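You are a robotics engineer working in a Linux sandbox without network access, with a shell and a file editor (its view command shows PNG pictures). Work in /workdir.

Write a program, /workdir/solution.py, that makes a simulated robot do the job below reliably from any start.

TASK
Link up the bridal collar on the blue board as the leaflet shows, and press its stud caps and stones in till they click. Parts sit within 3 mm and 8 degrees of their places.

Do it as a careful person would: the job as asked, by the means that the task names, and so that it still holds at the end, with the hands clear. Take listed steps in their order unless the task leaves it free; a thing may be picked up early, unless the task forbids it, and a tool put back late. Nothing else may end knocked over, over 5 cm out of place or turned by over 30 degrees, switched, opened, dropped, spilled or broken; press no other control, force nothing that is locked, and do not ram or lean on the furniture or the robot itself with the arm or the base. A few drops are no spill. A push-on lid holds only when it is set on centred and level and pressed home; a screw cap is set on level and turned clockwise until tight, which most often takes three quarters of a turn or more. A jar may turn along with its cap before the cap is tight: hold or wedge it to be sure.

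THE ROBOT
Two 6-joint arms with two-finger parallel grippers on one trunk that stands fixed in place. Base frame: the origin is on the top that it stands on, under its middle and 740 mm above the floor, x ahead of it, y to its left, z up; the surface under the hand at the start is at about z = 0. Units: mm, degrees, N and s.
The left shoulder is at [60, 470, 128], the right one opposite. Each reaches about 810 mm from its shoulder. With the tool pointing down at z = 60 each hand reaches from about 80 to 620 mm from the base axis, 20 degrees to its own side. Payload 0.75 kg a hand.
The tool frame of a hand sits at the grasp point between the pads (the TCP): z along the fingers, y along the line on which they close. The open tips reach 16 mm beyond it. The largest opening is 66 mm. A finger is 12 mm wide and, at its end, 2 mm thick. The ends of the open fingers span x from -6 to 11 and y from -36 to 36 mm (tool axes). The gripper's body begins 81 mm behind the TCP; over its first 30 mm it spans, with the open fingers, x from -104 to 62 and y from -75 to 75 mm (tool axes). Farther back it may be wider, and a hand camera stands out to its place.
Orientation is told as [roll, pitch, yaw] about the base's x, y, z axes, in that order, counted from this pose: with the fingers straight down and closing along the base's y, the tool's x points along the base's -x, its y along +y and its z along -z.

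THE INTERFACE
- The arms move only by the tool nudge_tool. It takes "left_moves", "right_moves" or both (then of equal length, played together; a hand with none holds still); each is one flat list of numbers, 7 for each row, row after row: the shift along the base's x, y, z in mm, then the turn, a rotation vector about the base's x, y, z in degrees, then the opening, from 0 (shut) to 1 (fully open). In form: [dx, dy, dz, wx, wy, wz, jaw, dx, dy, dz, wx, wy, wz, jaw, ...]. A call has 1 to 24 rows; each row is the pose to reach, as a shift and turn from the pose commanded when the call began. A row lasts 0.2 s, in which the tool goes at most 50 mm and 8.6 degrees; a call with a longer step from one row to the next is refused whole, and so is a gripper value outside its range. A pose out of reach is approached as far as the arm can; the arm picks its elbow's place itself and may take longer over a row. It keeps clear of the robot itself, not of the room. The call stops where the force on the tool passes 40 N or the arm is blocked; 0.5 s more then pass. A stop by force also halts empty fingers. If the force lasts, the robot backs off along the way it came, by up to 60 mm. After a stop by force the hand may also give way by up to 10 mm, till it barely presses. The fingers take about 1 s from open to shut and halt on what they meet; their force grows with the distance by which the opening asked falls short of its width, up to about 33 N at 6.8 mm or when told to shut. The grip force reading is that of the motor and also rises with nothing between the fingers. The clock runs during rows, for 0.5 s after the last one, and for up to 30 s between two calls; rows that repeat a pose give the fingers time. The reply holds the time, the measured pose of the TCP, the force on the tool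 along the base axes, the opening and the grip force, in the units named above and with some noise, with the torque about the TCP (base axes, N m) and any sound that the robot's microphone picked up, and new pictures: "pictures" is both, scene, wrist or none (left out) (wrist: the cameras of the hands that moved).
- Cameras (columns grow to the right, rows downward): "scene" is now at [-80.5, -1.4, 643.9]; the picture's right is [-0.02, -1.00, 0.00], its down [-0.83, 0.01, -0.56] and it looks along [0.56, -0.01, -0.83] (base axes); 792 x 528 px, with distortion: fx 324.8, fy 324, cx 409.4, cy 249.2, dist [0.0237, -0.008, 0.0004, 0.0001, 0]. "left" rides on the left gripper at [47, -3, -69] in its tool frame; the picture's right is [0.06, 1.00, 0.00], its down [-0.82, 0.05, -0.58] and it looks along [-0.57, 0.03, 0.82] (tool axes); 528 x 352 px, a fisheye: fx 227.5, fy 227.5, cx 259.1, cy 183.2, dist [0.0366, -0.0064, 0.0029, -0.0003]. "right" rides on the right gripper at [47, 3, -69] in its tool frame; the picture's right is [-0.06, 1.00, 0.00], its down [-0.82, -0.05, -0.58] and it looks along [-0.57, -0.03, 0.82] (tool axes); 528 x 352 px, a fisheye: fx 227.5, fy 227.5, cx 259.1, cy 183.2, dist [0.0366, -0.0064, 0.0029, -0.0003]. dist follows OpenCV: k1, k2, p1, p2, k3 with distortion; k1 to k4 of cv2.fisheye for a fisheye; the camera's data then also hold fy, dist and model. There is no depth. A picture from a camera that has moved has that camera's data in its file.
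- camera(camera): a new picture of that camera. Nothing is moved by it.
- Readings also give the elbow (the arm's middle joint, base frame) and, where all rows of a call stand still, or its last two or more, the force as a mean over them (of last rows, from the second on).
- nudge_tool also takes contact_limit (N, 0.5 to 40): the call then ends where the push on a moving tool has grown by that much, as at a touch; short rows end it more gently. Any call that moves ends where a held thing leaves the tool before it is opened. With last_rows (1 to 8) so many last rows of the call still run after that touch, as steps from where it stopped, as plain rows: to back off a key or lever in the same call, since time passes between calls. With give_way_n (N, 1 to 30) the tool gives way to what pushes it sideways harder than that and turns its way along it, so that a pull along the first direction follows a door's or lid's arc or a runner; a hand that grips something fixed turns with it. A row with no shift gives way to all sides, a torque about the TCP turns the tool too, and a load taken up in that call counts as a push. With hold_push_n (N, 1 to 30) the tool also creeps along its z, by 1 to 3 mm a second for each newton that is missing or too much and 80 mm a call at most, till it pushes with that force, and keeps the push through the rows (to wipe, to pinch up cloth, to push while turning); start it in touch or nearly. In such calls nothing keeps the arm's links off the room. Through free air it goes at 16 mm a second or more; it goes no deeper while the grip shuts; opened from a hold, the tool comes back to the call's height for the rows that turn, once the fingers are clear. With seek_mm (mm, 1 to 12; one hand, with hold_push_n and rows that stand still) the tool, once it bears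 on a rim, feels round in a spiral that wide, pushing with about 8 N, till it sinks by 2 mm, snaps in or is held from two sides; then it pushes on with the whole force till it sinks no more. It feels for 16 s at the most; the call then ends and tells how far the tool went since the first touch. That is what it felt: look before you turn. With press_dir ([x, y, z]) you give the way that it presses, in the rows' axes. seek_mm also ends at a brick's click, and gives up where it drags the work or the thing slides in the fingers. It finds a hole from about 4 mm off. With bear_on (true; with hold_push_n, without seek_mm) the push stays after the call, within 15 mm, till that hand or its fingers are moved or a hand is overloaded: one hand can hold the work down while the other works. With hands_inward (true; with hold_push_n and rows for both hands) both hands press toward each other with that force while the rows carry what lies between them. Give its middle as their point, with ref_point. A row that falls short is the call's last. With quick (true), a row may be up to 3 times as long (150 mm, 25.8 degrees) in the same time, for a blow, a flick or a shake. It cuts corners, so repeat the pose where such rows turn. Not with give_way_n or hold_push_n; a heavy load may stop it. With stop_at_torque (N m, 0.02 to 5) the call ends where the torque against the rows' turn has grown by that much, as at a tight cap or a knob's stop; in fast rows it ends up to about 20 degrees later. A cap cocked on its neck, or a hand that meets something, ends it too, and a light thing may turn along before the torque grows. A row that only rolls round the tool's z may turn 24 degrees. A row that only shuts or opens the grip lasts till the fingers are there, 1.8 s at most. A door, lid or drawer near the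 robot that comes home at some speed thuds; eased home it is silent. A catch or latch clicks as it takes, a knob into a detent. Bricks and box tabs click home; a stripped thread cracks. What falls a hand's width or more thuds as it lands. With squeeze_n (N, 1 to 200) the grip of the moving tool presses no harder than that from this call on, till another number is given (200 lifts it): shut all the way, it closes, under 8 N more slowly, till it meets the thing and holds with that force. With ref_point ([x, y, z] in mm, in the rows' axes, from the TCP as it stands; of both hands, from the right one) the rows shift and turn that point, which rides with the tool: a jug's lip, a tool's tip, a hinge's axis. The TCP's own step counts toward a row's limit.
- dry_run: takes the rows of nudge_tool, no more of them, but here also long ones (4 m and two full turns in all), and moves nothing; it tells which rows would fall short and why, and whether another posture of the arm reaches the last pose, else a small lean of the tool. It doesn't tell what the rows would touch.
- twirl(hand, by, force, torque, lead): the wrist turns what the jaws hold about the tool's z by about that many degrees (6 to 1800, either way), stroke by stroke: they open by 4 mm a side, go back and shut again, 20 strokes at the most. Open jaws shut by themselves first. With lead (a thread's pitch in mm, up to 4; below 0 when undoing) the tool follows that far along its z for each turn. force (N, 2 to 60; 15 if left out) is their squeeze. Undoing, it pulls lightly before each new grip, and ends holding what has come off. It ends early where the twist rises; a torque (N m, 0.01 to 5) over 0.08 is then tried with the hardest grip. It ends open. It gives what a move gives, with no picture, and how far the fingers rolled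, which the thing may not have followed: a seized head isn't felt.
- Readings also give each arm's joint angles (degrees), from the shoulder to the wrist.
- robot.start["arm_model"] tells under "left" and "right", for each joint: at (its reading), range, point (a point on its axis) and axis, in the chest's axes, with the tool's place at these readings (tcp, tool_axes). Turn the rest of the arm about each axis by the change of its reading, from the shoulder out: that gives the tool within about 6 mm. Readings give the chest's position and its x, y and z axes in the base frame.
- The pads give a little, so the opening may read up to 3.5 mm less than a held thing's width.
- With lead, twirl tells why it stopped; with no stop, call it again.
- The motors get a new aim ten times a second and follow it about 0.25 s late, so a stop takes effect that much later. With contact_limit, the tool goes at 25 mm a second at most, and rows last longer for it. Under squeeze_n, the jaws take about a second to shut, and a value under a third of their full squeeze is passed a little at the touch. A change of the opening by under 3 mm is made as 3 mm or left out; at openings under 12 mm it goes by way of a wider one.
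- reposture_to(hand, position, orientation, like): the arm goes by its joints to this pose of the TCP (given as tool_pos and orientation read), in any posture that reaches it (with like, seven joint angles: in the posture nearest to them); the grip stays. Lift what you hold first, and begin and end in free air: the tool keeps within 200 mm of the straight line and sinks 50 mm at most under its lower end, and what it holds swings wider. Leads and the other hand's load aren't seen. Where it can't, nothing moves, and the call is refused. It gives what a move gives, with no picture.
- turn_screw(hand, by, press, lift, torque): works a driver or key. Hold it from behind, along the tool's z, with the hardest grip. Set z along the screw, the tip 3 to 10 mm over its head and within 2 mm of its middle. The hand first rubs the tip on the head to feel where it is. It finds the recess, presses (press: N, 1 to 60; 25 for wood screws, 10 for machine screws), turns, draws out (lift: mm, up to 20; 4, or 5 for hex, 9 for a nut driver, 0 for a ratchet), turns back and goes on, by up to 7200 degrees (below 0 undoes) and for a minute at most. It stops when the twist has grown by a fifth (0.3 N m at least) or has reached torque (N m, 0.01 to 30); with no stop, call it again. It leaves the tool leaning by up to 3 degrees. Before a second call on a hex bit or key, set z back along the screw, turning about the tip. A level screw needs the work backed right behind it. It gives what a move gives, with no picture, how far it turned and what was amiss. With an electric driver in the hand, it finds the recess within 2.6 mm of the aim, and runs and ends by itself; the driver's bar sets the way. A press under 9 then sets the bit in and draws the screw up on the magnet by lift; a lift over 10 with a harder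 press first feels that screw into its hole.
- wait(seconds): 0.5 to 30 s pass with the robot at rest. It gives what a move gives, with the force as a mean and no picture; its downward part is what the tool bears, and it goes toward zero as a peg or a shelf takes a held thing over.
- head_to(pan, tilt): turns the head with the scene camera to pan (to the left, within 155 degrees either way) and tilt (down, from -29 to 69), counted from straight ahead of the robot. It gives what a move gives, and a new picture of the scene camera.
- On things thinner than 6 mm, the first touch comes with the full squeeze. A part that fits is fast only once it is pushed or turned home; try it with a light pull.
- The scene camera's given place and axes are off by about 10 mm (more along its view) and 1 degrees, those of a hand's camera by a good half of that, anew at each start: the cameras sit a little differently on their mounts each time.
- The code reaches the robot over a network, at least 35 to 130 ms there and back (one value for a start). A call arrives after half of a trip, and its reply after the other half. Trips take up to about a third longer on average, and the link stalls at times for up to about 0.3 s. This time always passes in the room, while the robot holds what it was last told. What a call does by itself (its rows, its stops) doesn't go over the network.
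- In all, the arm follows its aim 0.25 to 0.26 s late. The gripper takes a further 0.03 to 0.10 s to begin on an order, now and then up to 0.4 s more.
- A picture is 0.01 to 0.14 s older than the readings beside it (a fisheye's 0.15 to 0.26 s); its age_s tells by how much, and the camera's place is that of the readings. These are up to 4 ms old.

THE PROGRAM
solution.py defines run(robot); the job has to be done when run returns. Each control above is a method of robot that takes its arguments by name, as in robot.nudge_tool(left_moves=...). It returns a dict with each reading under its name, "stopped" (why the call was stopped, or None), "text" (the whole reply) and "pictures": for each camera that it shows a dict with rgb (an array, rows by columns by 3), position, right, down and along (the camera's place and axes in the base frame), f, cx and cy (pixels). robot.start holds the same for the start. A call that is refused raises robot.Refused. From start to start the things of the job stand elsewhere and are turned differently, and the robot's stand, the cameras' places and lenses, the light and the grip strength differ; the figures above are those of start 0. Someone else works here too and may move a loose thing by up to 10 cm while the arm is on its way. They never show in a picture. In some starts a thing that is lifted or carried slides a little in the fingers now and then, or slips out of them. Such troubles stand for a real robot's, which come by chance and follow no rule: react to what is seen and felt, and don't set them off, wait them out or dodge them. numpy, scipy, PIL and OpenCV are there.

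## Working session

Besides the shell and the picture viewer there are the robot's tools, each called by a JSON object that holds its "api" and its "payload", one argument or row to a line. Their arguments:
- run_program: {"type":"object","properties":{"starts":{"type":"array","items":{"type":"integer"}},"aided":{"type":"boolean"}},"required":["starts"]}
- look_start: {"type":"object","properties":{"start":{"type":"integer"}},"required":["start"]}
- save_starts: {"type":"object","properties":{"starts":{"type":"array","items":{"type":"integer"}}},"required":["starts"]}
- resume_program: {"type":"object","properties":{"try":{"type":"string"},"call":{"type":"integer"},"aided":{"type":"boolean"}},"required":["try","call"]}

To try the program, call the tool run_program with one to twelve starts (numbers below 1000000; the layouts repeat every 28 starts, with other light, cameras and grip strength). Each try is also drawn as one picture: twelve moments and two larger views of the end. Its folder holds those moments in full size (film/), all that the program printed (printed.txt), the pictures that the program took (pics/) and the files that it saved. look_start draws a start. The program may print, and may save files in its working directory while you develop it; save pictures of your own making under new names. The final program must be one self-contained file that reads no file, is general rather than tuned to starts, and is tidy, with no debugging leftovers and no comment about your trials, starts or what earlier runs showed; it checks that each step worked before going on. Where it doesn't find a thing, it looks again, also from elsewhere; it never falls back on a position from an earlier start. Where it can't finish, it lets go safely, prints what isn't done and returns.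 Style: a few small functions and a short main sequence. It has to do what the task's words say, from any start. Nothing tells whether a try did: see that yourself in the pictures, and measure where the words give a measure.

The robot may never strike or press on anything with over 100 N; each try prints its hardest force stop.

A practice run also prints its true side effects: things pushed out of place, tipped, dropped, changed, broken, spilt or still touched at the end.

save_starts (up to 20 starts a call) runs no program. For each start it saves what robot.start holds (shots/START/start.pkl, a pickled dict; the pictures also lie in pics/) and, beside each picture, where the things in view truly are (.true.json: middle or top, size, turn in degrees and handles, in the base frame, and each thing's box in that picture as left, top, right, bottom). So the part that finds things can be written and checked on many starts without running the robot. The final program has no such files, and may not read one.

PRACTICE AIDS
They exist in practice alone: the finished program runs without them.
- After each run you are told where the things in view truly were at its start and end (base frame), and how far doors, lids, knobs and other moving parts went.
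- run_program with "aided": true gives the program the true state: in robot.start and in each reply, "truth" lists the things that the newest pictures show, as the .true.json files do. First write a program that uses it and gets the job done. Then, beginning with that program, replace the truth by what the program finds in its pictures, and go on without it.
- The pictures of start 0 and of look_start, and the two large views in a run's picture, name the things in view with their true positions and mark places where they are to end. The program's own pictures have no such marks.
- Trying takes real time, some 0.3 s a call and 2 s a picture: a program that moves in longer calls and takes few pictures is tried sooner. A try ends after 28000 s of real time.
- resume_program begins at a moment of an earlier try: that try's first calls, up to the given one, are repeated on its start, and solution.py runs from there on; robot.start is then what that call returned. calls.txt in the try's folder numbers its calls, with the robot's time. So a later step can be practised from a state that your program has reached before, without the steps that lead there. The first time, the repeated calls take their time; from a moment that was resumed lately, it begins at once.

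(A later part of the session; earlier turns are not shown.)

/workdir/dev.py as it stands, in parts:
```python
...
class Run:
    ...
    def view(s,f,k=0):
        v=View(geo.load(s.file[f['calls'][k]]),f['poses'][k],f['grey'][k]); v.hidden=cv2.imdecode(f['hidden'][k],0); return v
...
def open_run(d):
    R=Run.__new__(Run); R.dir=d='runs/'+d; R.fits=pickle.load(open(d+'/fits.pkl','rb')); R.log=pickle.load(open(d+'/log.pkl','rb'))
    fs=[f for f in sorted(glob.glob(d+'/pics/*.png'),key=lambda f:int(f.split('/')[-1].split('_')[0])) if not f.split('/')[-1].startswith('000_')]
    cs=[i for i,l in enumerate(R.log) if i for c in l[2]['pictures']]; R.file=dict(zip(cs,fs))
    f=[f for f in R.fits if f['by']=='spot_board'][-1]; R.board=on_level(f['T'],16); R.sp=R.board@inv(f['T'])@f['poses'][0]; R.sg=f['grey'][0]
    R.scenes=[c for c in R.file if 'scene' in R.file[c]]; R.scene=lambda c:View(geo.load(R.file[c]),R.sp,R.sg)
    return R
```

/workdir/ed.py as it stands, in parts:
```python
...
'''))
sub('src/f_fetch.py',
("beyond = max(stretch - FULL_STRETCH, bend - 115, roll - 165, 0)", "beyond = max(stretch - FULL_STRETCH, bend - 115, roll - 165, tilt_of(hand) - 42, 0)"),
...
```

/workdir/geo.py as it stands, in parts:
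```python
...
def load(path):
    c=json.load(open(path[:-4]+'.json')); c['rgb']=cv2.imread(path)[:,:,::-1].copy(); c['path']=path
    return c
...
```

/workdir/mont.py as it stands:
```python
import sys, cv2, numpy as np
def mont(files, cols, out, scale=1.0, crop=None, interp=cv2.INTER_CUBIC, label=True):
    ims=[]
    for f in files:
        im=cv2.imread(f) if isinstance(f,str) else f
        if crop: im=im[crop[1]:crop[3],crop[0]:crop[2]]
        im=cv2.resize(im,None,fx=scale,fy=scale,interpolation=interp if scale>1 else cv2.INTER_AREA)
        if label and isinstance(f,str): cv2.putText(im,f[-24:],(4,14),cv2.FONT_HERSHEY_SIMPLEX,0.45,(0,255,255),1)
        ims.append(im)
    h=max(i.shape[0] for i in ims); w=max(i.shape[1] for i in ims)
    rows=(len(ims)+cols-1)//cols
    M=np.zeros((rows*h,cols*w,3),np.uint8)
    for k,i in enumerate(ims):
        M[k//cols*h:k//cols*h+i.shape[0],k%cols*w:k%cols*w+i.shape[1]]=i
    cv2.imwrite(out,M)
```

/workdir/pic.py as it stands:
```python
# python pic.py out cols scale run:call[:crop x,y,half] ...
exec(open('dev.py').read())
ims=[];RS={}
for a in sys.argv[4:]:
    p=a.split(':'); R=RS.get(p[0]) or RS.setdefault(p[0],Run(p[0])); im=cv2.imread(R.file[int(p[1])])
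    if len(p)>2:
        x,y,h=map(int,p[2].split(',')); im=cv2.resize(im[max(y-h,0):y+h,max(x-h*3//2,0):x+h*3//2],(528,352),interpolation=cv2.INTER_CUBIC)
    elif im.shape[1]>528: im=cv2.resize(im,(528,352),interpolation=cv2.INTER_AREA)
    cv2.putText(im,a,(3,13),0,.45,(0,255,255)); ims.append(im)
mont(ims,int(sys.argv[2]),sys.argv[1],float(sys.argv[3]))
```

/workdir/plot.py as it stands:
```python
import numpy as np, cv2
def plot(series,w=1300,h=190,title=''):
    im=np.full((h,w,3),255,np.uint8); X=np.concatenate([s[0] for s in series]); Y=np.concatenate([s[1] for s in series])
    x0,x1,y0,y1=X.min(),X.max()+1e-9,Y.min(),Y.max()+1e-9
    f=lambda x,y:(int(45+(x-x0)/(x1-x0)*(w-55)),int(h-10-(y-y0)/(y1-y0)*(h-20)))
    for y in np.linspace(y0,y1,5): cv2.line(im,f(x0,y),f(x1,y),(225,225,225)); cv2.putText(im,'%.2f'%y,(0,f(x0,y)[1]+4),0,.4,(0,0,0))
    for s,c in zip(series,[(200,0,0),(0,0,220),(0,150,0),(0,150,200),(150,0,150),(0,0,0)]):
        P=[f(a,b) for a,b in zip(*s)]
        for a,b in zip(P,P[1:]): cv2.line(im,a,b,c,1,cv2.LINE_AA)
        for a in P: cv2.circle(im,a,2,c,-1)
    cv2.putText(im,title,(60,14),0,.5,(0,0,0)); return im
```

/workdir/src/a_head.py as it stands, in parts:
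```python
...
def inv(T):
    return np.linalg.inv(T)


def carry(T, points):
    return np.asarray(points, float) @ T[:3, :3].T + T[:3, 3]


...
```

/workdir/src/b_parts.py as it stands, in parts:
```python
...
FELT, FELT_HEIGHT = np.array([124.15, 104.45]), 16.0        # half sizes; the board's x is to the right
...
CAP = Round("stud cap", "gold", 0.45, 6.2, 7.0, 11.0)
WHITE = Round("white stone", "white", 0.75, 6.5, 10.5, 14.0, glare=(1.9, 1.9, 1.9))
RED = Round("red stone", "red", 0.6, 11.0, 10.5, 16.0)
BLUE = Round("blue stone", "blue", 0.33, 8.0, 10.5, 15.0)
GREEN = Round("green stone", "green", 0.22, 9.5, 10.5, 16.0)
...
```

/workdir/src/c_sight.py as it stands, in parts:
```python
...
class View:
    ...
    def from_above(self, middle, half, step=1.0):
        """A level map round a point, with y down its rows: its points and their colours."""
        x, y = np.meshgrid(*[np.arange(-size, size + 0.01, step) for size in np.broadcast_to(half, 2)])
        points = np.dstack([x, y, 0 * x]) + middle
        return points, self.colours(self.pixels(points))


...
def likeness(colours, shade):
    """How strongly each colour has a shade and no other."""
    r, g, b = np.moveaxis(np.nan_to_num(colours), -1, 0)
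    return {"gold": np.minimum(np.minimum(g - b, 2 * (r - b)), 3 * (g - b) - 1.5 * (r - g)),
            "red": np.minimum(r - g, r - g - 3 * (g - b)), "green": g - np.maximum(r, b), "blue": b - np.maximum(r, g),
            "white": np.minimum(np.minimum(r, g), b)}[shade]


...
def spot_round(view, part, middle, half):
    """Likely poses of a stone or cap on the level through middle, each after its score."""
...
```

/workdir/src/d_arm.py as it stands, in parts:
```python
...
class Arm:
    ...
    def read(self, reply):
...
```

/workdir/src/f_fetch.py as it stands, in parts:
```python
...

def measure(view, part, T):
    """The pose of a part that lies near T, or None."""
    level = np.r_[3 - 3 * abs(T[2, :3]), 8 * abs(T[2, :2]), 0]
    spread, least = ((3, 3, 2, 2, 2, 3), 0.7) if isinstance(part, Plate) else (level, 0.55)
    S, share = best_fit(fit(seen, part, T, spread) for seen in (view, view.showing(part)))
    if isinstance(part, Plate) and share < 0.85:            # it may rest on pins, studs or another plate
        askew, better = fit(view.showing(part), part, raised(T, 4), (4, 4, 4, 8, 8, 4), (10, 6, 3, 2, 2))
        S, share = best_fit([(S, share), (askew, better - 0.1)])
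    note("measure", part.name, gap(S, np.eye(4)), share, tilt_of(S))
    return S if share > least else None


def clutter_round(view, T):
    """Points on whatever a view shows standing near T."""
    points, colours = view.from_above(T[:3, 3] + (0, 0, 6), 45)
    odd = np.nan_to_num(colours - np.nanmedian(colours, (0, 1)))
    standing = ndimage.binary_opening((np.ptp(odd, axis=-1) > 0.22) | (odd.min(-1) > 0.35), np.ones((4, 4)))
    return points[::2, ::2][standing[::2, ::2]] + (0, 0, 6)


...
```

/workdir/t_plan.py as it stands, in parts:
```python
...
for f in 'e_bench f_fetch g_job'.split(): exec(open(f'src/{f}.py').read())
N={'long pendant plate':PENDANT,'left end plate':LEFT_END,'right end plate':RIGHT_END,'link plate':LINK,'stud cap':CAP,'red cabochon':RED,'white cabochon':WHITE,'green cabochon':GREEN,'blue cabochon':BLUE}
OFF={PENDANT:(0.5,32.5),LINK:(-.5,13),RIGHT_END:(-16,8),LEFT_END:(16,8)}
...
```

```bash
cd /workdir && sed -n '/^\[33[0-9]\]/,/^\[378\]/p' runs/033_start54/notes.txt | cut -c1-200; grep -n "loose white" runs/033_start54/notes.txt | head -4
```

```text
[338] bear 4 [-0.03  0.14  1.07  0.18 -0.26  0.13] [ 1.   2.  13.1] False
[339]   t=554.8 ['heard: snap']
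[339] bear 11 [-0.25 -0.27  0.28  0.16 -0.16  0.23] [ 1.2  0.9 18.9] True
[342] loose white stone [(np.float32(1.08), 451.0, -236.0, 0.0)]
[342] plan white stone right 8.28 lean 10.0 direct
[346] loose white stone []
[349] loose white stone [(np.float32(1.07), 451.0, -236.0, 0.0)]
[350] loose white stone [(np.float32(1.08), 451.0, -236.0, 0.0)]
[352] loose white stone []
[354] loose white stone []
[356] loose white stone []
[358] loose white stone []
[361] loose white stone []
[363] loose white stone []
[365] loose white stone []
[367] loose white stone []
[370] loose white stone []
[372] loose white stone []
[375] loose white stone []
[377] loose white stone []
[377] TROUBLE the white stone was not found
[381] stray [(array([ 401., -284.,   25.]), np.float32(0.09)), (array([ 357., -123.,   25.]), np.float32(0.08)), (array([ 193., -162.,   25.]), np.float32(0.08))]
[382] loose white stone [(np.float32(1.08), 451.0, -236.0, 0.0)]
[382] plan white stone right 8.28 lean 10.0 direct
[386] loose white stone [(np.float32(0.78), 429.0, -170.0, 0.0)]
[386] measure white stone [ 425.15 -168.34    0.      0.      0.      0.  ] 0.54 0.0
[389] loose white stone [(np.float32(1.07), 451.0, -236.0, 0.0)]
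[390] loose white stone [(np.float32(1.08), 451.0, -236.0, 0.0)]
[392] loose white stone []
[394] loose white stone []
[396] loose white stone []
[398] loose white stone []
[401] loose white stone []
[403] loose white stone []
[405] loose white stone []
[407] loose white stone []
[410] loose white stone []
[412] loose white stone [(np.float32(0.69), 447.0, -238.0, 0.0)]
[412] plan white stone right 5.95 lean 10.0 direct
[416] loose white stone [(np.float32(0.7), 429.0, -169.0, 0.0)]
[416] measure white stone [ 426.38 -168.57    0.      0.      0.      0.  ] 0.5 0.0
[420] loose white stone []
[422] loose white stone []
[422] TROUBLE the white stone was not found
[426] stray [(array([ 358., -123.,   25.]), np.float32(0.08)), (array([ 383., -264.,   25.]), np.float32(0.08)), (array([345., -54.,  25.]), np.float32(0.07))]
[427] loose white stone [(np.float32(1.08), 451.0, -236.0, 0.0)]
[427] plan white stone right 8.28 lean 10.0 direct
[430] loose white stone [(np.float32(0.65), 429.0, -167.0, 0.0)]
[430] measure white stone [ 427.76 -168.79    0.      0.      0.      0.  ] 0.43 0.0
[433] loose white stone [(np.float32(1.08), 451.0, -236.0, 0.0)]
[434] loose white stone [(np.float32(1.08), 451.0, -236.0, 0.0)]
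[436] loose white stone []
[438] loose white stone []
[440] loose white stone []
[442] loose white stone []
[445] loose white stone []
[447] loose white stone []
[449] loose white stone []
[451] loose white stone []
[454] loose white stone []
[456] loose white stone []
[459] loose white stone []
[461] loose white stone []
[461] TROUBLE the white stone was not found
[465] stray [(array([ 401., -283.,   25.]), np.float32(0.1)), (array([ 336., -245.,   25.]), np.float32(0.08)), (array([ 374., -294.,   25.]), np.float32(0.08))]
[466] loose white stone [(np.float32(1.08), 451.0, -236.0, 0.0)]
[466] plan white stone right 8.28 lean 10.0 direct
[470] loose white stone []
[473] loose white stone [(np.float32(1.08), 451.0, -236.0, 0.0)]
[474] loose white stone [(np.float32(1.07), 451.0, -236.0, 0.0)]
[476] loose white stone []
[478] loose white stone []
[480] loose white stone []
[482] loose white stone []
[485] loose white stone []
[487] loose white stone []
[489] loose white stone []
[491] loose white stone []
[494] loose white stone []
[496] loose white stone []
[499] loose white stone []
[501] loose white stone []
[501] TROUBLE the white stone was not found
[505] stray [(array([ 401., -243.,   25.]), np.float32(0.21)), (array([401., -97.,  25.]), np.float32(0.14)), (array([ 240., -175.,   25.]), np.float32(0.13))]
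[506] loose white stone [(np.float32(1.08), 451.0, -236.0, 0.0)]
[506] plan white stone right 8.28 lean 10.0 direct
[509] loose white stone []
[512] loose white stone [(np.float32(1.09), 451.0, -236.0, 0.0)]
[513] loose white stone [(np.float32(1.09), 451.0, -236.0, 0.0)]
[515] loose white stone []
[517] loose white stone []
[519] loose white stone []
[521] loose white stone []
[524] loose white stone []
[526] loose white stone []
[528] loose white stone []
[530] loose white stone []
[533] loose white stone []
[535] loose white stone []
[538] loose white stone []
[540] loose white stone []
[540] TROUBLE the white stone was not found
[544] stray [(array([ 401., -253.,   25.]), np.float32(0.23)), (array([ 401., -119.,   25.]), np.float32(0.15)), (array([ 401., -207.,   25.]), np.float32(0.13))]
[545] loose white stone [(np.float32(1.09), 451.0, -236.0, 0.0)]
[545] plan white stone right 8.28 lean 10.0 direct
[549] loose white stone []
[552] loose white stone [(np.float32(1.08), 451.0, -236.0, 0.0)]
[553] loose white stone [(np.float32(1.08), 451.0, -236.0, 0.0)]
[555] loose white stone []
[557] loose white stone []
[559] loose white stone []
[561] loose white stone []
[564] loose white stone []
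[566] loose white stone []
[568] loose white stone []
[570] loose white stone []
[573] loose white stone []
[575] loose white stone []
[578] loose white stone []
[580] loose white stone []
[580] TROUBLE the white stone was not found
[584] stray [(array([ 401., -248.,   25.]), np.float32(0.2)), (array([ 401., -274.,   25.]), np.float32(0.18)), (array([ 401., -110.,   25.]), np.float32(0.14))]
[585] loose white stone [(np.float32(1.08), 451.0, -236.0, 0.0)]
[585] plan white stone right 8.28 lean 10.0 direct
[589] loose white stone []
[592] loose white stone [(np.float32(1.09), 451.0, -236.0, 0.0)]
[593] loose white stone [(np.float32(1.08), 451.0, -236.0, 0.0)]
[595] loose white stone []
[597] loose white stone []
[599] loose white stone []
[601] loose white stone []
[604] loose white stone []
[606] loose white stone []
[608] loose white stone []
[610] loose white stone []
[613] loose white stone []
[615] loose white stone []
[618] loose white stone []
[620] loose white stone []
[620] TROUBLE the white stone was not found
[624] stray [(array([ 401., -244.,   25.]), np.float32(0.23)), (array([ 401., -136.,   25.]), np.float32(0.15)), (array([401., -95.,  25.]), np.float32(0.14))]
[625] loose white stone [(np.float32(1.08), 451.0, -236.0, 0.0)]
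[625] plan white stone right 8.28 lean 10.0 direct
[629] loose white stone []
[632] loose white stone [(np.float32(1.08), 451.0, -236.0, 0.0)]
[633] loose white stone [(np.float32(1.08), 451.0, -236.0, 0.0)]
[635] loose white stone []
[637] loose white stone []
[639] loose white stone []
[641] loose white stone []
[644] loose white stone []
[646] loose white stone []
[648] loose white stone []
[650] loose white stone []
[653] loose white stone []
[655] loose white stone []
[658] loose white stone []
[660] loose white stone []
[660] TROUBLE the white stone was not found
197:[304] loose white stone [(np.float32(1.07), 451.0, -236.0, 0.0), (np.float32(1.05), 352.0, -16.0, 0.0)]
199:[308] loose white stone []
200:[311] loose white stone [(np.float32(1.08), 451.0, -236.0, 0.0), (np.float32(1.04), 352.0, -18.0, 0.0)]
202:[313] loose white stone [(np.float32(0.98), 348.0, -18.0, 0.0)]
```

```bash
cd /workdir && grep -l "pop" runs/*/notes.txt | while read f; do echo "== $f"; grep -B4 -A3 "pop" $f | cut -c1-170 | head -40; done | head -150
```

```text
== runs/033_start47/notes.txt
[339] plan white stone right 0.41 lean 0.0 direct
[343] measure white stone [ 253.44 -452.37    0.      0.      0.      0.  ] 1.0 0.0
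[350] at grasp [-0.35  0.27  1.64 -0.14 -0.01 -0.14]
[351] in hand white stone [ 0.49 -0.02  0.03  0.   -0.    0.  ] 1.0 11.2
[354] REPLY t=548.8 ['heard: pop']
[360] in hand white stone [-1.34  0.16 -0.02 -0.    0.   -0.  ] 0.52 11.2
[360] refresh pendant [-0.31 -1.33  0.09  0.01 -0.02 -0.81] 1.0
[360] refresh right end [0. 0. 0. 0. 0. 0.] 0.0
```

```bash
cd /workdir && python pic.py v/a.png 3 1 033_start54:346 033_start54:386 033_start54:342:480,160,70 033_start47:351 033_start47:360 033_start47:377:400,260,70
```

```text
(no output)
```

View /workdir/v/a.png

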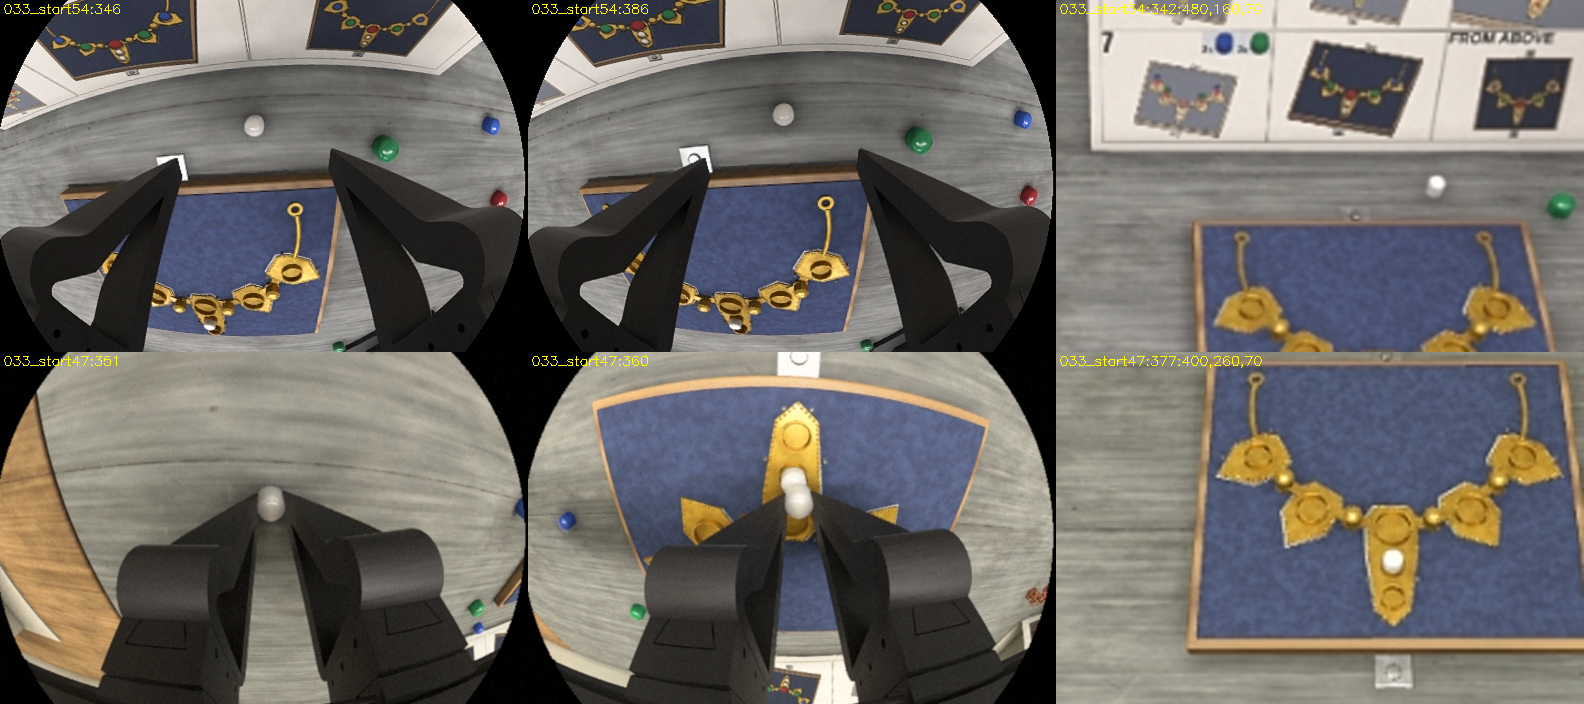

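```bash
cd /workdir && cat > t21.py <<'EOF'
import glob,pickle,collections
C=collections.Counter(); n=0
for d in sorted(glob.glob('runs/0*')):
    try: L=pickle.load(open(d+'/log.pkl','rb'))
    except Exception: continue
    for i,(name,kw,r) in enumerate(L):
        h=r.get('heard'); n+=1
        if h:
            C[str(h)]+=1
            if str(h) not in ('snap',"['snap']"): print(d,i,name,h,r['t'],r['left_tool_pos'],r['left_grip_width'],r['right_tool_pos'],r['right_grip_width'])
print(n,C)
EOF
python t21.py; grep -n "35[2-5]" runs/033_start47/calls.txt | cut -c1-300 | head
```

```text
352:352 543.6 s nudge_tool
353:353 547.8 s nudge_tool
354:354 548.8 s nudge_tool
355:355 549.7 s nudge_toolTraceback (most recent call last):
  File "/workdir/t21.py", line 6, in <module>
    for i,(name,kw,r) in enumerate(L):
          ^^^^^^^^^^^
ValueError: too many values to unpack (expected 3)
```

```bash
cd /workdir && sed -i 's/for i,(name,kw,r) in enumerate(L):/for i,e in enumerate(L):\n        name,r=e[0],[x for x in e if isinstance(x,dict) and "t" in x][0]/' t21.py && python t21.py
```

```text
Traceback (most recent call last):
  File "/workdir/t21.py", line 7, in <module>
    name,r=e[0],[x for x in e if isinstance(x,dict) and "t" in x][0]
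                ~~~~~~~~~~~~~~~~~~~~~~~~~~~~~~~~~~~~~~~~~~~~~~~~~^^^
IndexError: list index out of range
```

```bash
cd /workdir && sed -i 's/        name,r=e\[0\],\[x for x in e if isinstance(x,dict) and "t" in x\]\[0\]/        if len(e)!=3: continue\n        name,kw,r=e/' t21.py && python t21.py; grep -rl "pop" runs/*/printed.txt | head; grep -rh -B3 -A2 "pop" runs/0[01]*/printed.txt | cut -c1-220 | head -40
```

```text
runs/018_start1 634 nudge_tool pop 940.5 [306.9, 474.5, 235.2] 65.8 [235.4, -80.6, 39.6] 16.9
runs/019_start1 341 nudge_tool thud 503.7 [310.2, 479.4, 229.6] 65.8 [295.9, -471.0, 229.8] 21.3
runs/033_start47 354 nudge_tool pop 548.8 [300.5, 471.1, 309.1] 65.9 [214.0, -31.1, 53.0] 11.2
37566 Counter({'snap': 472, 'pop': 2, 'thud': 1})
runs/018_start1/printed.txt
runs/033_start47/printed.txt
[632] bear 5 [ 0.94  0.1   0.35  0.27 -0.26  0.02] [ 0.4 -0.1 11.8] 16.9
  [633 t=939.1] ['heard: snap']
[633] bear 10 [ 0.54  0.4  -0.15  0.27 -0.25  0.02] [ 1.2  0.7 11.7] 16.9
  [634 t=940.5] ['heard: pop']
[634] bear 15 [ 0.44  0.2  -0.15  0.27 -0.25  0.02] [-1.  -2.  12.9] 16.9
[635] bear 20 [ 0.31  0.19 -0.15  0.25 -0.16  0.02] [-1.2 -4.  18.1] 16.9
```

```bash
cd /workdir && python - <<'EOF'
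exec(open('dev.py').read())
R=open_run('033_start47')
for i in list(range(333,336))+list(range(350,366)):
    n,kw,r=R.log[i]
    m=kw.get('right_moves'); 
    print(i,n,r['t'],r['right_tool_pos'],r['right_orientation'],r['right_contact_force'],r['right_grip_width'],r.get('heard'),None if m is None else (len(m)//7,np.round(m[-7:],1)))
n,kw,r=R.log[353]; print(np.round(np.reshape(kw['right_moves'],(-1,7)),1))
for f in R.fits:
    if f['calls'][0] in (351,360,364) and f['by']=='check_hold': print(f['calls'],f['T'][:3,3])
EOF
grep -n "calibrated\|fingers" runs/033_start47/notes.txt | head
```

```text
333 nudge_tool 521.7 [202.6, -31.8, 50.0] [-2.5, -2.5, 7.2] [-0.3, 1.8, 10.4] 0.0 None (4, array([ 0.9, -2.1, -9.5, -0.5,  0.2, -0. ,  0. ]))
334 nudge_tool 523.1 [201.9, -32.2, 49.0] [-2.5, -2.5, 7.2] [0.2, 1.7, 17.8] 0.0 snap (4, array([-0.7, -2.6, -5.7, -0.8,  0.2,  0. ,  0. ]))
335 nudge_tool 524.5 [205.4, -32.3, 78.5] [-2.6, -2.7, 6.7] [-0.6, -0.5, -4.2] 0.0 None (4, array([ 4.9,  8.6, 60.5,  3.9, -1.4, -0.5,  0. ]))
350 nudge_tool 542.2 [253.1, -454.5, 20.2] [-2.5, 1.7, 14.8] [-1.4, -0.3, 2.6] 11.2 None (2, array([0., 0., 0., 0., 0., 0., 0.]))
1:[8] fingers [ 6.99 -6.65 -3.84 -0.61  0.91 -0.15] 0.99
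10:[24] calibrated left [ 6.63 -0.58 -1.9   0.    0.   -0.16] [ 0.   -0.16 -0.04  0.45  1.5   0.  ] [-0.44 -0.1   1.   -0.21 -0.07  2.85]
11:[28] fingers [  0.12  12.86 -15.08  -0.2   -0.2    0.79] 0.99
20:[44] calibrated right [ 9.15 -2.94 -0.76  0.    0.   -1.11] [ 0.    0.08 -0.16  3.75 -1.16  0.  ] [-0.6   0.42  1.78  0.14 -0.18 -4.67]
231:[364] TROUBLE the white stone has slid in the fingers
306:[503] TROUBLE the white stone is not in the fingers
310:[514] TROUBLE the white stone is not in the fingers
314:[524] TROUBLE the white stone is not in the fingersTraceback (most recent call last):
  File "<stdin>", line 6, in <module>
KeyError: 't'
```

```bash
cd /workdir && python - <<'EOF'
exec(open('dev.py').read())
R=open_run('033_start47')
for i in list(range(350,366)):
    n,kw,r=R.log[i]
    if 't' not in r: print(i,n); continue
    m=kw.get('right_moves'); 
    print(i,n,r['t'],r['right_tool_pos'],r['right_orientation'],r['right_contact_force'],r['right_grip_width'],r.get('heard'),None if m is None else (len(m)//7,np.round(m[-7:],1)))
n,kw,r=R.log[353]; print(np.round(np.reshape(kw['right_moves'],(-1,7)),1))
for f in R.fits:
    if f['calls'][0] in (351,360,364) and f['by']=='check_hold': print(f['calls'],f['T'][:3,3])
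EOF
```

```text
350 nudge_tool 542.2 [253.1, -454.5, 20.2] [-2.5, 1.7, 14.8] [-1.4, -0.3, 2.6] 11.2 None (2, array([0., 0., 0., 0., 0., 0., 0.]))
351 camera
352 nudge_tool 543.6 [251.7, -456.2, 45.2] [-2.8, 2.2, 14.3] [0.7, -0.4, -6.0] 11.2 None (4, array([ 1.5, -1.6, 30.2, -0.4, -1.1, -0.5,  0. ]))
353 nudge_tool 547.8 [214.2, -26.6, 50.2] [-2.0, -3.4, 12.5] [2.2, 1.5, 6.7] 11.2 None (18, array([-47.5, 428.4,  -3.8,   1.8,  -3.3,  -1.6,   0. ]))
354 nudge_tool 548.8 [214.0, -31.1, 53.0] [-2.9, -2.7, 13.6] [5.1, 3.9, -0.6] 11.2 pop (2, array([-2.6, -0. , 20.6,  0.9,  0.3,  1.4,  0. ]))
355 nudge_tool 549.7 [206.8, -33.9, 54.4] [-3.9, -1.8, 14.0] [1.3, 2.0, -3.4] 11.2 None (2, array([-2.3, -1.8,  6.1, -0.3,  0.3, -0. ,  0. ]))
356 nudge_tool 550.7 [208.2, -31.2, 54.5] [-2.9, -1.9, 13.7] [1.0, 3.3, -3.6] 11.2 None (2, array([ 5.2,  3.2,  2.5,  1.4, -0.4, -0.5,  0. ]))
357 nudge_tool 551.7 [213.0, -35.7, 57.1] [-4.3, -2.8, 14.0] [-0.3, 2.5, -2.6] 11.2 None (2, array([ 4.5, -4.9,  2.3, -1.3, -1.2,  0.4,  0. ]))
358 nudge_tool 552.6 [210.2, -33.2, 57.0] [-3.3, -2.1, 13.5] [1.7, 0.8, -2.5] 11.2 None (2, array([-4.1,  4.9,  0.7,  1.5,  1.1, -0.5,  0. ]))
359 nudge_tool 553.6 [206.9, -30.5, 58.2] [-2.7, -2.2, 13.8] [2.3, 3.4, -2.6] 11.2 None (2, array([-3.6,  1.5,  0.9,  0.1, -0. ,  0.5,  0. ]))
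360 camera
361 nudge_tool 554.7 [178.8, -30.8, 58.7] [-2.8, -2.7, 13.3] [2.9, 8.8, -1.1] 11.2 None (2, array([-27.5,  -3.9,  -2.6,  -0.4,  -0.5,  -0.6,   0. ]))
362 nudge_tool 555.7 [177.6, -32.4, 59.2] [-3.0, -2.3, 13.3] [1.8, 7.6, -2.0] 11.2 None (2, array([ 0.3, -3.1,  0.6, -0.6,  0.9, -0. ,  0. ]))
363 nudge_tool 556.7 [179.5, -33.3, 60.0] [-3.0, -2.1, 13.3] [-0.5, 4.4, -3.0] 11.2 None (2, array([ 2.1,  3. ,  3.3,  0.6, -0.1,  0.3,  0. ]))
364 camera
365 nudge_tool 557.9 [179.4, -35.4, 72.7] [-3.4, -1.9, 13.2] [-0.6, -1.3, -4.5] 11.2 None (3, array([-0.2, -1.6, 14.6, -0.3,  0. , -0.2,  0. ]))
[[  0.   -3.4  20.1  -0.4   0.3   0.4   0. ]
 [  0.6  -4.2  40.2  -0.6   0.2  -0.1   0. ]
 [  0.3  33.4  33.3   0.1   1.    3.    0. ]
 [ -0.2  66.4  33.    0.1   0.6   6.9   0. ]
 [ -1.2  99.7  32.5   0.2   0.2   9.9   0. ]
 [ -2.4 133.   31.8   0.3  -0.1  11.9   0. ]
 [ -4.  166.4  31.1   0.4  -0.5  12.9   0. ]
 [ -7.2 197.9  30.3   0.1  -0.4  13.    0. ]
 [ -9.  231.   29.4   0.2  -0.8  12.3   0. ]
 [-10.9 264.1  28.4   0.3  -1.2  11.    0. ]
 [-12.9 297.2  27.4   0.5  -1.6   9.2   0. ]
 [-15.  330.2  26.3   0.7  -2.    6.9   0. ]
 [-17.1 363.2  25.2   0.9  -2.4   4.2   0. ]
 [-19.3 396.2  24.1   1.1  -2.8   1.2   0. ]
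 [-21.5 429.2  22.9   1.3  -3.2  -2.    0. ]
 [-46.2 431.2  36.4   3.5  -3.9  -2.    0. ]
 [-47.5 428.4  -3.8   1.8  -3.3  -1.6   0. ]
 [-47.5 428.4  -3.8   1.8  -3.3  -1.6   0. ]]
[351] [ 253.97 -452.62    0.03]
[351] [ 253.97 -452.62    0.03]
[360] [200.66 -29.39  37.75]
[360] [200.66 -29.39  37.75]
[364] [172.47 -32.45  39.54]
[364] [172.47 -32.45  39.54]
```

```bash
cd /workdir && cat > t22.py <<'EOF'
import glob,pickle,sys,numpy as np
np.set_printoptions(precision=1,suppress=True,linewidth=200)
E=[]
for d in sorted(sum([glob.glob(f'runs/{a}_*') for a in sys.argv[1:]],[])):
    L=pickle.load(open(d+'/log.pkl','rb'))
    for i,(n,kw,r) in enumerate(L):
        for s in ('left','right'):
            m=kw.get(s+'_moves')
            if m is None or len(m)<7*6 or r['stopped']: continue
            j=i
            while j+1<len(L) and len(L[j+1][1].get(s+'_moves',[]))in(14,21): j+=1
            if j+1<len(L) and L[j+1][0]=='camera' and 50<r[s+'_tool_pos'][2]<75 and r[s+'_grip_width']<25 or 0:
                m=np.reshape(m,(-1,7))
                E.append((*(np.array(r[s+'_tool_pos'])-L[j][2][s+'_tool_pos']),j-i,np.diff(m[:,2])[-3:].min(),int(d[5:8])*1000+int(d.split('start')[1]),i))
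E=np.array(E); print(len(E),'z pct',np.percentile(E[:,2],[0,1,5,25,50,75,95,99,100]),'xy',np.percentile(np.hypot(*E[:,:2].T),[50,90,99,100]),'corr',E[:,3].mean())
print(E[np.argsort(E[:,2])[:10]])
for lo,hi in ((-60,-38),(-38,-30),(-30,-20),(-20,0)):
    k=(E[:,4]>=lo)&(E[:,4]<hi)
    if k.any(): print(lo,hi,k.sum(),E[k,2].mean().round(1),E[k,2].std().round(1))
EOF
python t22.py 027 029 033
```

```text
441 z pct [-13.  -10.6  -6.9  -3.   -0.4   0.    3.4   9.1  22.5] xy [ 1.6  3.7  7.6 19.5] corr 1.7709750566893423
[[    3.2     0.    -13.      3.    -27.5 27043.    476. ]
 [    8.2    -3.    -11.4     5.    -27.7 33049.    481. ]
 [    1.2    -4.2   -11.3     6.    -28.6 27028.    560. ]
 [   -2.3    -0.8   -11.1     3.    -38.9 27038.    185. ]
 [   -0.5     2.4   -10.8     2.    -26.6 27037.    522. ]
 [  -14.5    13.1   -10.2     2.    -25.6 33049.    442. ]
 [    4.6     3.2   -10.1     3.    -27.2 27045.    520. ]
 [   -2.3     2.1    -9.7     2.    -41.  33047.     58. ]
 [    0.3    -0.9    -9.6     6.    -27.7 27040.    257. ]
 [   -3.3     1.6    -9.5     2.    -28.  27045.    406. ]]
-60 -38 86 0.0 4.5
-38 -30 64 -0.9 3.1
-30 -20 287 -1.7 3.2
-20 0 4 4.4 5.1
```

```bash
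cd /workdir && grep -h "loose white" runs/0{27,29,33}*/notes.txt | python -c "
import sys,re,numpy as np
S=[float(m.group(1)) for l in sys.stdin for m in [re.search(r'float32\(([\d.]+)\)',l)] if m]
print(np.percentile(S,[0,1,5,10,25,50,75,100]))"
for p in "stud cap" "red stone" "blue stone" "green stone"; do grep -h "loose $p" runs/0{27,29,33}*/notes.txt | python -c "
import sys,re,numpy as np
L=list(sys.stdin); S=[float(m.group(1)) for l in L for m in [re.search(r'float32\(([\d.]+)\)',l)] if m]
print('$p',len(L)-len(S),len(S),np.percentile(S,[0,1,5,10,25,50,75,100]))"; done
python - <<'EOF'
exec(open('dev.py').read())
R=open_run('033_start54')
f=[f for f in R.fits if f['calls'][0]==386][0]; v=R.view(f); print(v.grey)
print([(round(s,2),T[:2,3]) for s,T in spot_round(v,WHITE,(451,-236,0),100)])
P,C=v.from_above((451,-238,10),24,3); print(likeness(C,'white'))
EOF
```

```text
[0.59  0.617 0.695 0.74  0.94  1.06  1.13  1.54 ]
stud cap 5 231 [0.92  0.94  1.025 1.07  1.17  1.28  1.42  2.2  ]
red stone 0 52 [0.81   0.8763 0.9855 1.01   1.065  1.125  1.21   1.73  ]
blue stone 6 121 [0.58  0.632 0.74  1.07  1.35  1.57  1.93  2.26 ]
green stone 0 120 [0.7    0.7266 0.99   1.08   1.15   1.28   1.39   2.02  ]
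[135.69 133.63 129.63]
[(np.float32(0.8), array([ 429. , -169.5])), (np.float32(0.32), array([ 448.5, -237. ])), (np.float32(0.21), array([ 507., -219.])), (np.float32(0.06), array([ 510. , -253.5])), (np.float32(0.05), array([ 492., -171.])), (np.float32(0.01), array([ 493.5, -294. ]))]
[[0.84 0.91 0.89 0.82 0.76 0.72 0.77 0.76 0.73 0.73 0.8  0.73 0.72 0.68 0.76 0.79 0.78]
 [0.84 0.92 0.91 0.8  0.77 0.72 0.75 0.74 0.73 0.74 0.79 0.74 0.73 0.65 0.77 0.76 0.77]
 [0.86 0.92 0.92 0.82 0.75 0.72 0.73 0.74 0.71 0.7  0.76 0.74 0.71 0.68 0.74 0.77 0.77]
 [0.87 0.94 0.95 0.82 0.75 0.73 0.72 0.7  0.7  0.69 0.74 0.71 0.72 0.67 0.74 0.75 0.73]
 [0.87 0.95 0.96 0.83 0.74 0.7  0.69 0.68 0.66 0.66 0.7  0.69 0.68 0.66 0.72 0.75 0.72]
 [0.87 0.96 0.97 0.82 0.74 0.66 0.64 0.65 0.59 0.6  0.66 0.66 0.67 0.65 0.71 0.72 0.72]
 [0.9  0.96 0.97 0.82 0.7  0.62 0.58 0.58 0.54 0.52 0.61 0.63 0.66 0.64 0.68 0.68 0.7 ]
 [0.88 0.95 0.97 0.81 0.66 0.58 1.15 1.23 1.14 0.58 0.51 0.57 0.62 0.63 0.69 0.7  0.67]
 [0.92 0.99 0.98 0.8  0.65 0.95 1.26 1.27 1.18 1.04 0.41 0.53 0.57 0.58 0.7  0.67 0.66]
 [0.95 1.04 0.99 0.78 0.66 1.15 1.24 1.27 1.18 1.03 0.41 0.52 0.56 0.57 0.67 0.65 0.67]
 [0.96 1.04 0.96 0.78 0.63 0.57 1.24 1.17 1.09 0.81 0.44 0.53 0.57 0.58 0.64 0.64 0.67]
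 [0.92 1.05 0.95 0.84 0.64 0.62 0.61 0.72 0.51 0.47 0.51 0.58 0.59 0.59 0.65 0.67 0.66]
 [0.98 1.04 0.95 0.83 0.67 0.63 0.64 0.59 0.58 0.55 0.54 0.6  0.62 0.61 0.66 0.7  0.69]
 [0.95 1.04 0.96 0.82 0.68 0.68 0.66 0.63 0.64 0.59 0.57 0.61 0.63 0.6  0.69 0.73 0.72]
 [0.94 1.01 0.96 0.87 0.72 0.69 0.72 0.67 0.66 0.63 0.6  0.65 0.65 0.62 0.71 0.71 0.7 ]
 [0.97 0.97 0.91 0.88 0.73 0.69 0.74 0.69 0.68 0.67 0.6  0.66 0.69 0.62 0.7  0.7  0.68]
 [0.96 0.99 0.93 0.9  0.76 0.72 0.76 0.7  0.7  0.65 0.64 0.67 0.69 0.64 0.71 0.69 0.67]]
```

```bash
cd /workdir && cat > t23.py <<'EOF'
# false and true candidates of rounds in the wrist views of find (aided runs)
exec(open('dev.py').read())
import warnings; warnings.simplefilter('ignore')
def note(*a): pass
src=open('src/f_fetch.py').read(); exec(src[src.index('def measure'):src.index('def clutter_round')].replace('return S if share > least else None','return S, share'))
NAME={CAP:'stud cap',WHITE:'white cab',RED:'red cab',BLUE:'blue cab',GREEN:'green cab'}
out=[]
for d in sorted(sum([glob.glob(f'runs/{a}_*') for a in sys.argv[1:]],[])):
    R=open_run(d[5:]); seen=set(); last=-9
    tb=None
    for f in R.fits:
        c=f['calls'][0]
        if f['by']!='measure' or c in seen or 'truth' not in R.log[c][2]: continue
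        seen.add(c); v=R.view(f)
        if v.T[2,3]<125: continue
        tr=R.log[c][2]['truth']
        for part in NAME:
            P=np.array([t['centre'] for t in tr if NAME[part] in t['name']]+[[9999,0,0]])
            for s,T in spot_round(v,part,(*f['T'][:2,3],0),100):
                if s<.2 or (abs(carry(inv(R.board),T[:3,3])[:2])<FELT+8).all(): continue
                S,sh=measure(v,part,T); dist=np.linalg.norm(P[:,:2]-T[:2,3],axis=1).min()
                out.append((d[5:],c,part.name,round(float(s),2),round(sh,2),round(dist),T[:2,3].round(),carry(inv(R.board),T[:3,3])[:2].round()))
pickle.dump(out,open('v/t23.pkl','wb'))
for part in NAME:
    t=np.array([o[3:5] for o in out if o[2]==part.name and o[5]<22]); print(part.name,'true',len(t),np.percentile(t,[0,2,10,50],axis=0).T)
    F=[o for o in out if o[2]==part.name and o[5]>=22]; print('  false',len(F))
    for o in sorted(F,key=lambda o:-o[4])[:8]: print('    ',o)
EOF
ls runs | grep -E "^03[012]"; timeout 560 python t23.py 030 032
```

```text
030_start21
030_start27
030_start3
030_start6
031_start11
031_start16
031_start2
031_start21
031_start24
031_start7
032_start11
032_start16
032_start2
032_start21
032_start24
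032_start7
stud cap true 13 [[0.43 0.56 1.04 1.46]
 [0.12 0.32 0.97 1.  ]]
  false 24
     ('030_start6', 195, 'stud cap', 1.42, np.float64(1.0), 22, array([ 159., -321.]), array([ 275., -158.]))
     ('032_start24', 49, 'stud cap', 0.3, np.float64(0.7), 308, array([137.,  48.]), array([-170., -131.]))
     ('032_start16', 52, 'stud cap', 0.23, np.float64(0.57), 389, array([254., 109.]), array([-194.,  -46.]))
     ('030_start3', 222, 'stud cap', 0.37, np.float64(0.53), 53, array([ 459., -181.]), array([150., 214.]))
     ('030_start27', 51, 'stud cap', 0.26, np.float64(0.47), 231, array([133., -60.]), array([-131., -172.]))
     ('030_start27', 73, 'stud cap', 0.45, np.float64(0.47), 324, array([250.,   6.]), array([-198.,  -55.]))
     ('030_start6', 52, 'stud cap', 0.38, np.float64(0.43), 191, array([142., 132.]), array([-177., -172.]))
     ('032_start16', 132, 'stud cap', 0.35, np.float64(0.43), 433, array([475., 202.]), array([-289.,  174.]))
white stone true 9 [[0.76 0.77 0.8  0.93]
 [0.85 0.86 0.91 1.  ]]
  false 38
     ('032_start7', 185, 'white stone', 0.43, np.float64(0.85), 157, array([182., -30.]), array([  -5., -122.]))
     ('030_start27', 197, 'white stone', 0.76, np.float64(0.8), 410, array([ 184., -191.]), array([  -1., -122.]))
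     ('032_start16', 69, 'white stone', 0.83, np.float64(0.8), 108, array([176., -82.]), array([  -3., -123.]))
     ('030_start6', 150, 'white stone', 0.74, np.float64(0.77), 101, array([192., -43.]), array([  -2., -123.]))
     ('032_start11', 242, 'white stone', 0.8, np.float64(0.75), 239, array([205., -69.]), array([   0., -122.]))
     ('032_start2', 169, 'white stone', 0.23, np.float64(0.72), 272, array([380., -25.]), array([  1., 122.]))
     ('030_start6', 510, 'white stone', 0.72, np.float64(0.68), 356, array([ 524., -250.]), array([207., 208.]))
     ('032_start2', 235, 'white stone', 0.22, np.float64(0.68), 593, array([ 43., 350.]), array([-380., -209.]))
red stone true 4 [[0.95 0.96 0.99 1.12]
 [0.8  0.81 0.85 0.98]]
  false 4
     ('030_start6', 510, 'red stone', 1.22, np.float64(1.0), 22, array([ 571., -330.]), array([287., 254.]))
     ('032_start21', 93, 'red stone', 0.87, np.float64(0.98), 22, array([ 311., -235.]), array([161.,  29.]))
     ('032_start21', 166, 'red stone', 0.39, np.float64(0.03), 24, array([ 314., -226.]), array([152.,  31.]))
     ('030_start21', 126, 'red stone', 0.29, np.float64(0.0), 25, array([ 313., -224.]), array([151.,  30.]))
blue stone true 9 [[0.47 0.64 1.33 1.88]
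 [0.18 0.27 0.62 0.95]]
  false 6
     ('030_start6', 281, 'blue stone', 1.55, np.float64(1.0), 23, array([ 149., -133.]), array([  88., -167.]))
     ('030_start6', 587, 'blue stone', 1.78, np.float64(1.0), 22, array([ 313., -295.]), array([251.,  -3.]))
     ('030_start6', 150, 'blue stone', 0.23, np.float64(0.6), 96, array([189., -43.]), array([  -2., -126.]))
     ('032_start24', 253, 'blue stone', 0.38, np.float64(0.55), 52, array([ 145., -123.]), array([   1., -126.]))
     ('030_start6', 605, 'blue stone', 0.28, np.float64(0.46), 66, array([190., -42.]), array([  -3., -125.]))
     ('030_start3', 299, 'blue stone', 0.2, np.float64(0.4), 229, array([ 470., -151.]), array([120., 225.]))
green stone true 6 [[0.92 0.93 0.97 1.27]
 [0.28 0.33 0.51 0.84]]
  false 4
     ('030_start6', 195, 'green stone', 1.04, np.float64(1.0), 23, array([ 216., -286.]), array([ 241., -100.]))
     ('030_start6', 229, 'green stone', 1.38, np.float64(1.0), 25, array([ 218., -286.]), array([241., -98.]))
     ('030_start6', 445, 'green stone', 1.11, np.float64(0.82), 24, array([ 217., -287.]), array([ 242., -100.]))
     ('030_start6', 675, 'green stone', 1.27, np.float64(0.78), 23, array([ 217., -285.]), array([240., -99.]))
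```

```bash
cd /workdir && for p in "stud cap" "white stone" "red stone" "blue stone" "green stone"; do grep -h "measure $p" runs/0{27,29,30,31,33}*/notes.txt | python -c "
import sys,re,numpy as np
A=np.array([l.split(']')[-1].split() for l in sys.stdin],float)
for k in (A[:,1]<45,A[:,1]>=45): print('$p',k.sum(),np.sort(A[k,0])[:22])"; done
```

```text
Traceback (most recent call last):
  File "<string>", line 3, in <module>
    A=np.array([l.split(']')[-1].split() for l in sys.stdin],float)
ValueError: setting an array element with a sequence. The requested array has an inhomogeneous shape after 1 dimensions. The detected shape was (446,) + inhomogeneous part.
Traceback (most recent call last):
  File "<string>", line 3, in <module>
    A=np.array([l.split(']')[-1].split() for l in sys.stdin],float)
ValueError: setting an array element with a sequence. The requested array has an inhomogeneous shape after 1 dimensions. The detected shape was (184,) + inhomogeneous part.
Traceback (most recent call last):
  File "<string>", line 3, in <module>
    A=np.array([l.split(']')[-1].split() for l in sys.stdin],float)
ValueError: setting an array element with a sequence. The requested array has an inhomogeneous shape after 1 dimensions. The detected shape was (70,) + inhomogeneous part.
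Traceback (most recent call last):
  File "<string>", line 3, in <module>
    A=np.array([l.split(']')[-1].split() for l in sys.stdin],float)
ValueError: setting an array element with a sequence. The requested array has an inhomogeneous shape after 1 dimensions. The detected shape was (168,) + inhomogeneous part.
Traceback (most recent call last):
  File "<string>", line 3, in <module>
    A=np.array([l.split(']')[-1].split() for l in sys.stdin],float)
ValueError: setting an array element with a sequence. The requested array has an inhomogeneous shape after 1 dimensions. The detected shape was (170,) + inhomogeneous part.
```

```bash
cd /workdir && for p in "stud cap" "white stone" "red stone" "blue stone" "green stone"; do grep -h "measure $p" runs/0{29,30,31,33}*/notes.txt | python -c "
import sys,re,numpy as np
A=np.array([a for l in sys.stdin for a in [l.split(']')[-1].split()] if len(a)==2],float)
for k in (A[:,1]<45,A[:,1]>=45): print('$p',k.sum(),np.sort(A[k,0])[:22])"; done
```

```text
stud cap 102 [0.92 0.92 0.93 0.93 0.95 0.95 0.95 0.95 0.95 0.95 0.97 0.97 0.98 0.98
 0.98 0.98 0.98 0.98 0.98 0.98 0.98 0.98]
stud cap 0 []
white stone 57 [0.32 0.43 0.5  0.54 0.6  0.65 0.7  0.85 0.92 0.93 0.95 0.97 0.98 1.
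 1.   1.   1.   1.   1.   1.   1.   1.  ]
white stone 2 [0.48 0.73]
red stone 20 [0.75 0.87 0.87 0.9  0.92 0.95 0.95 0.95 0.97 0.97 0.98 0.98 1.   1.
 1.   1.   1.   1.   1.   1.  ]
red stone 0 []
blue stone 52 [0.   0.72 0.77 0.87 0.87 0.88 0.88 0.9  0.92 0.92 0.93 0.93 0.93 0.93
 0.95 0.97 0.97 0.97 0.97 0.97 0.98 0.98]
blue stone 0 []
green stone 46 [0.72 0.73 0.77 0.77 0.8  0.8  0.8  0.82 0.83 0.83 0.83 0.85 0.87 0.87
 0.88 0.88 0.88 0.88 0.9  0.9  0.92 0.92]
green stone 0 []
```

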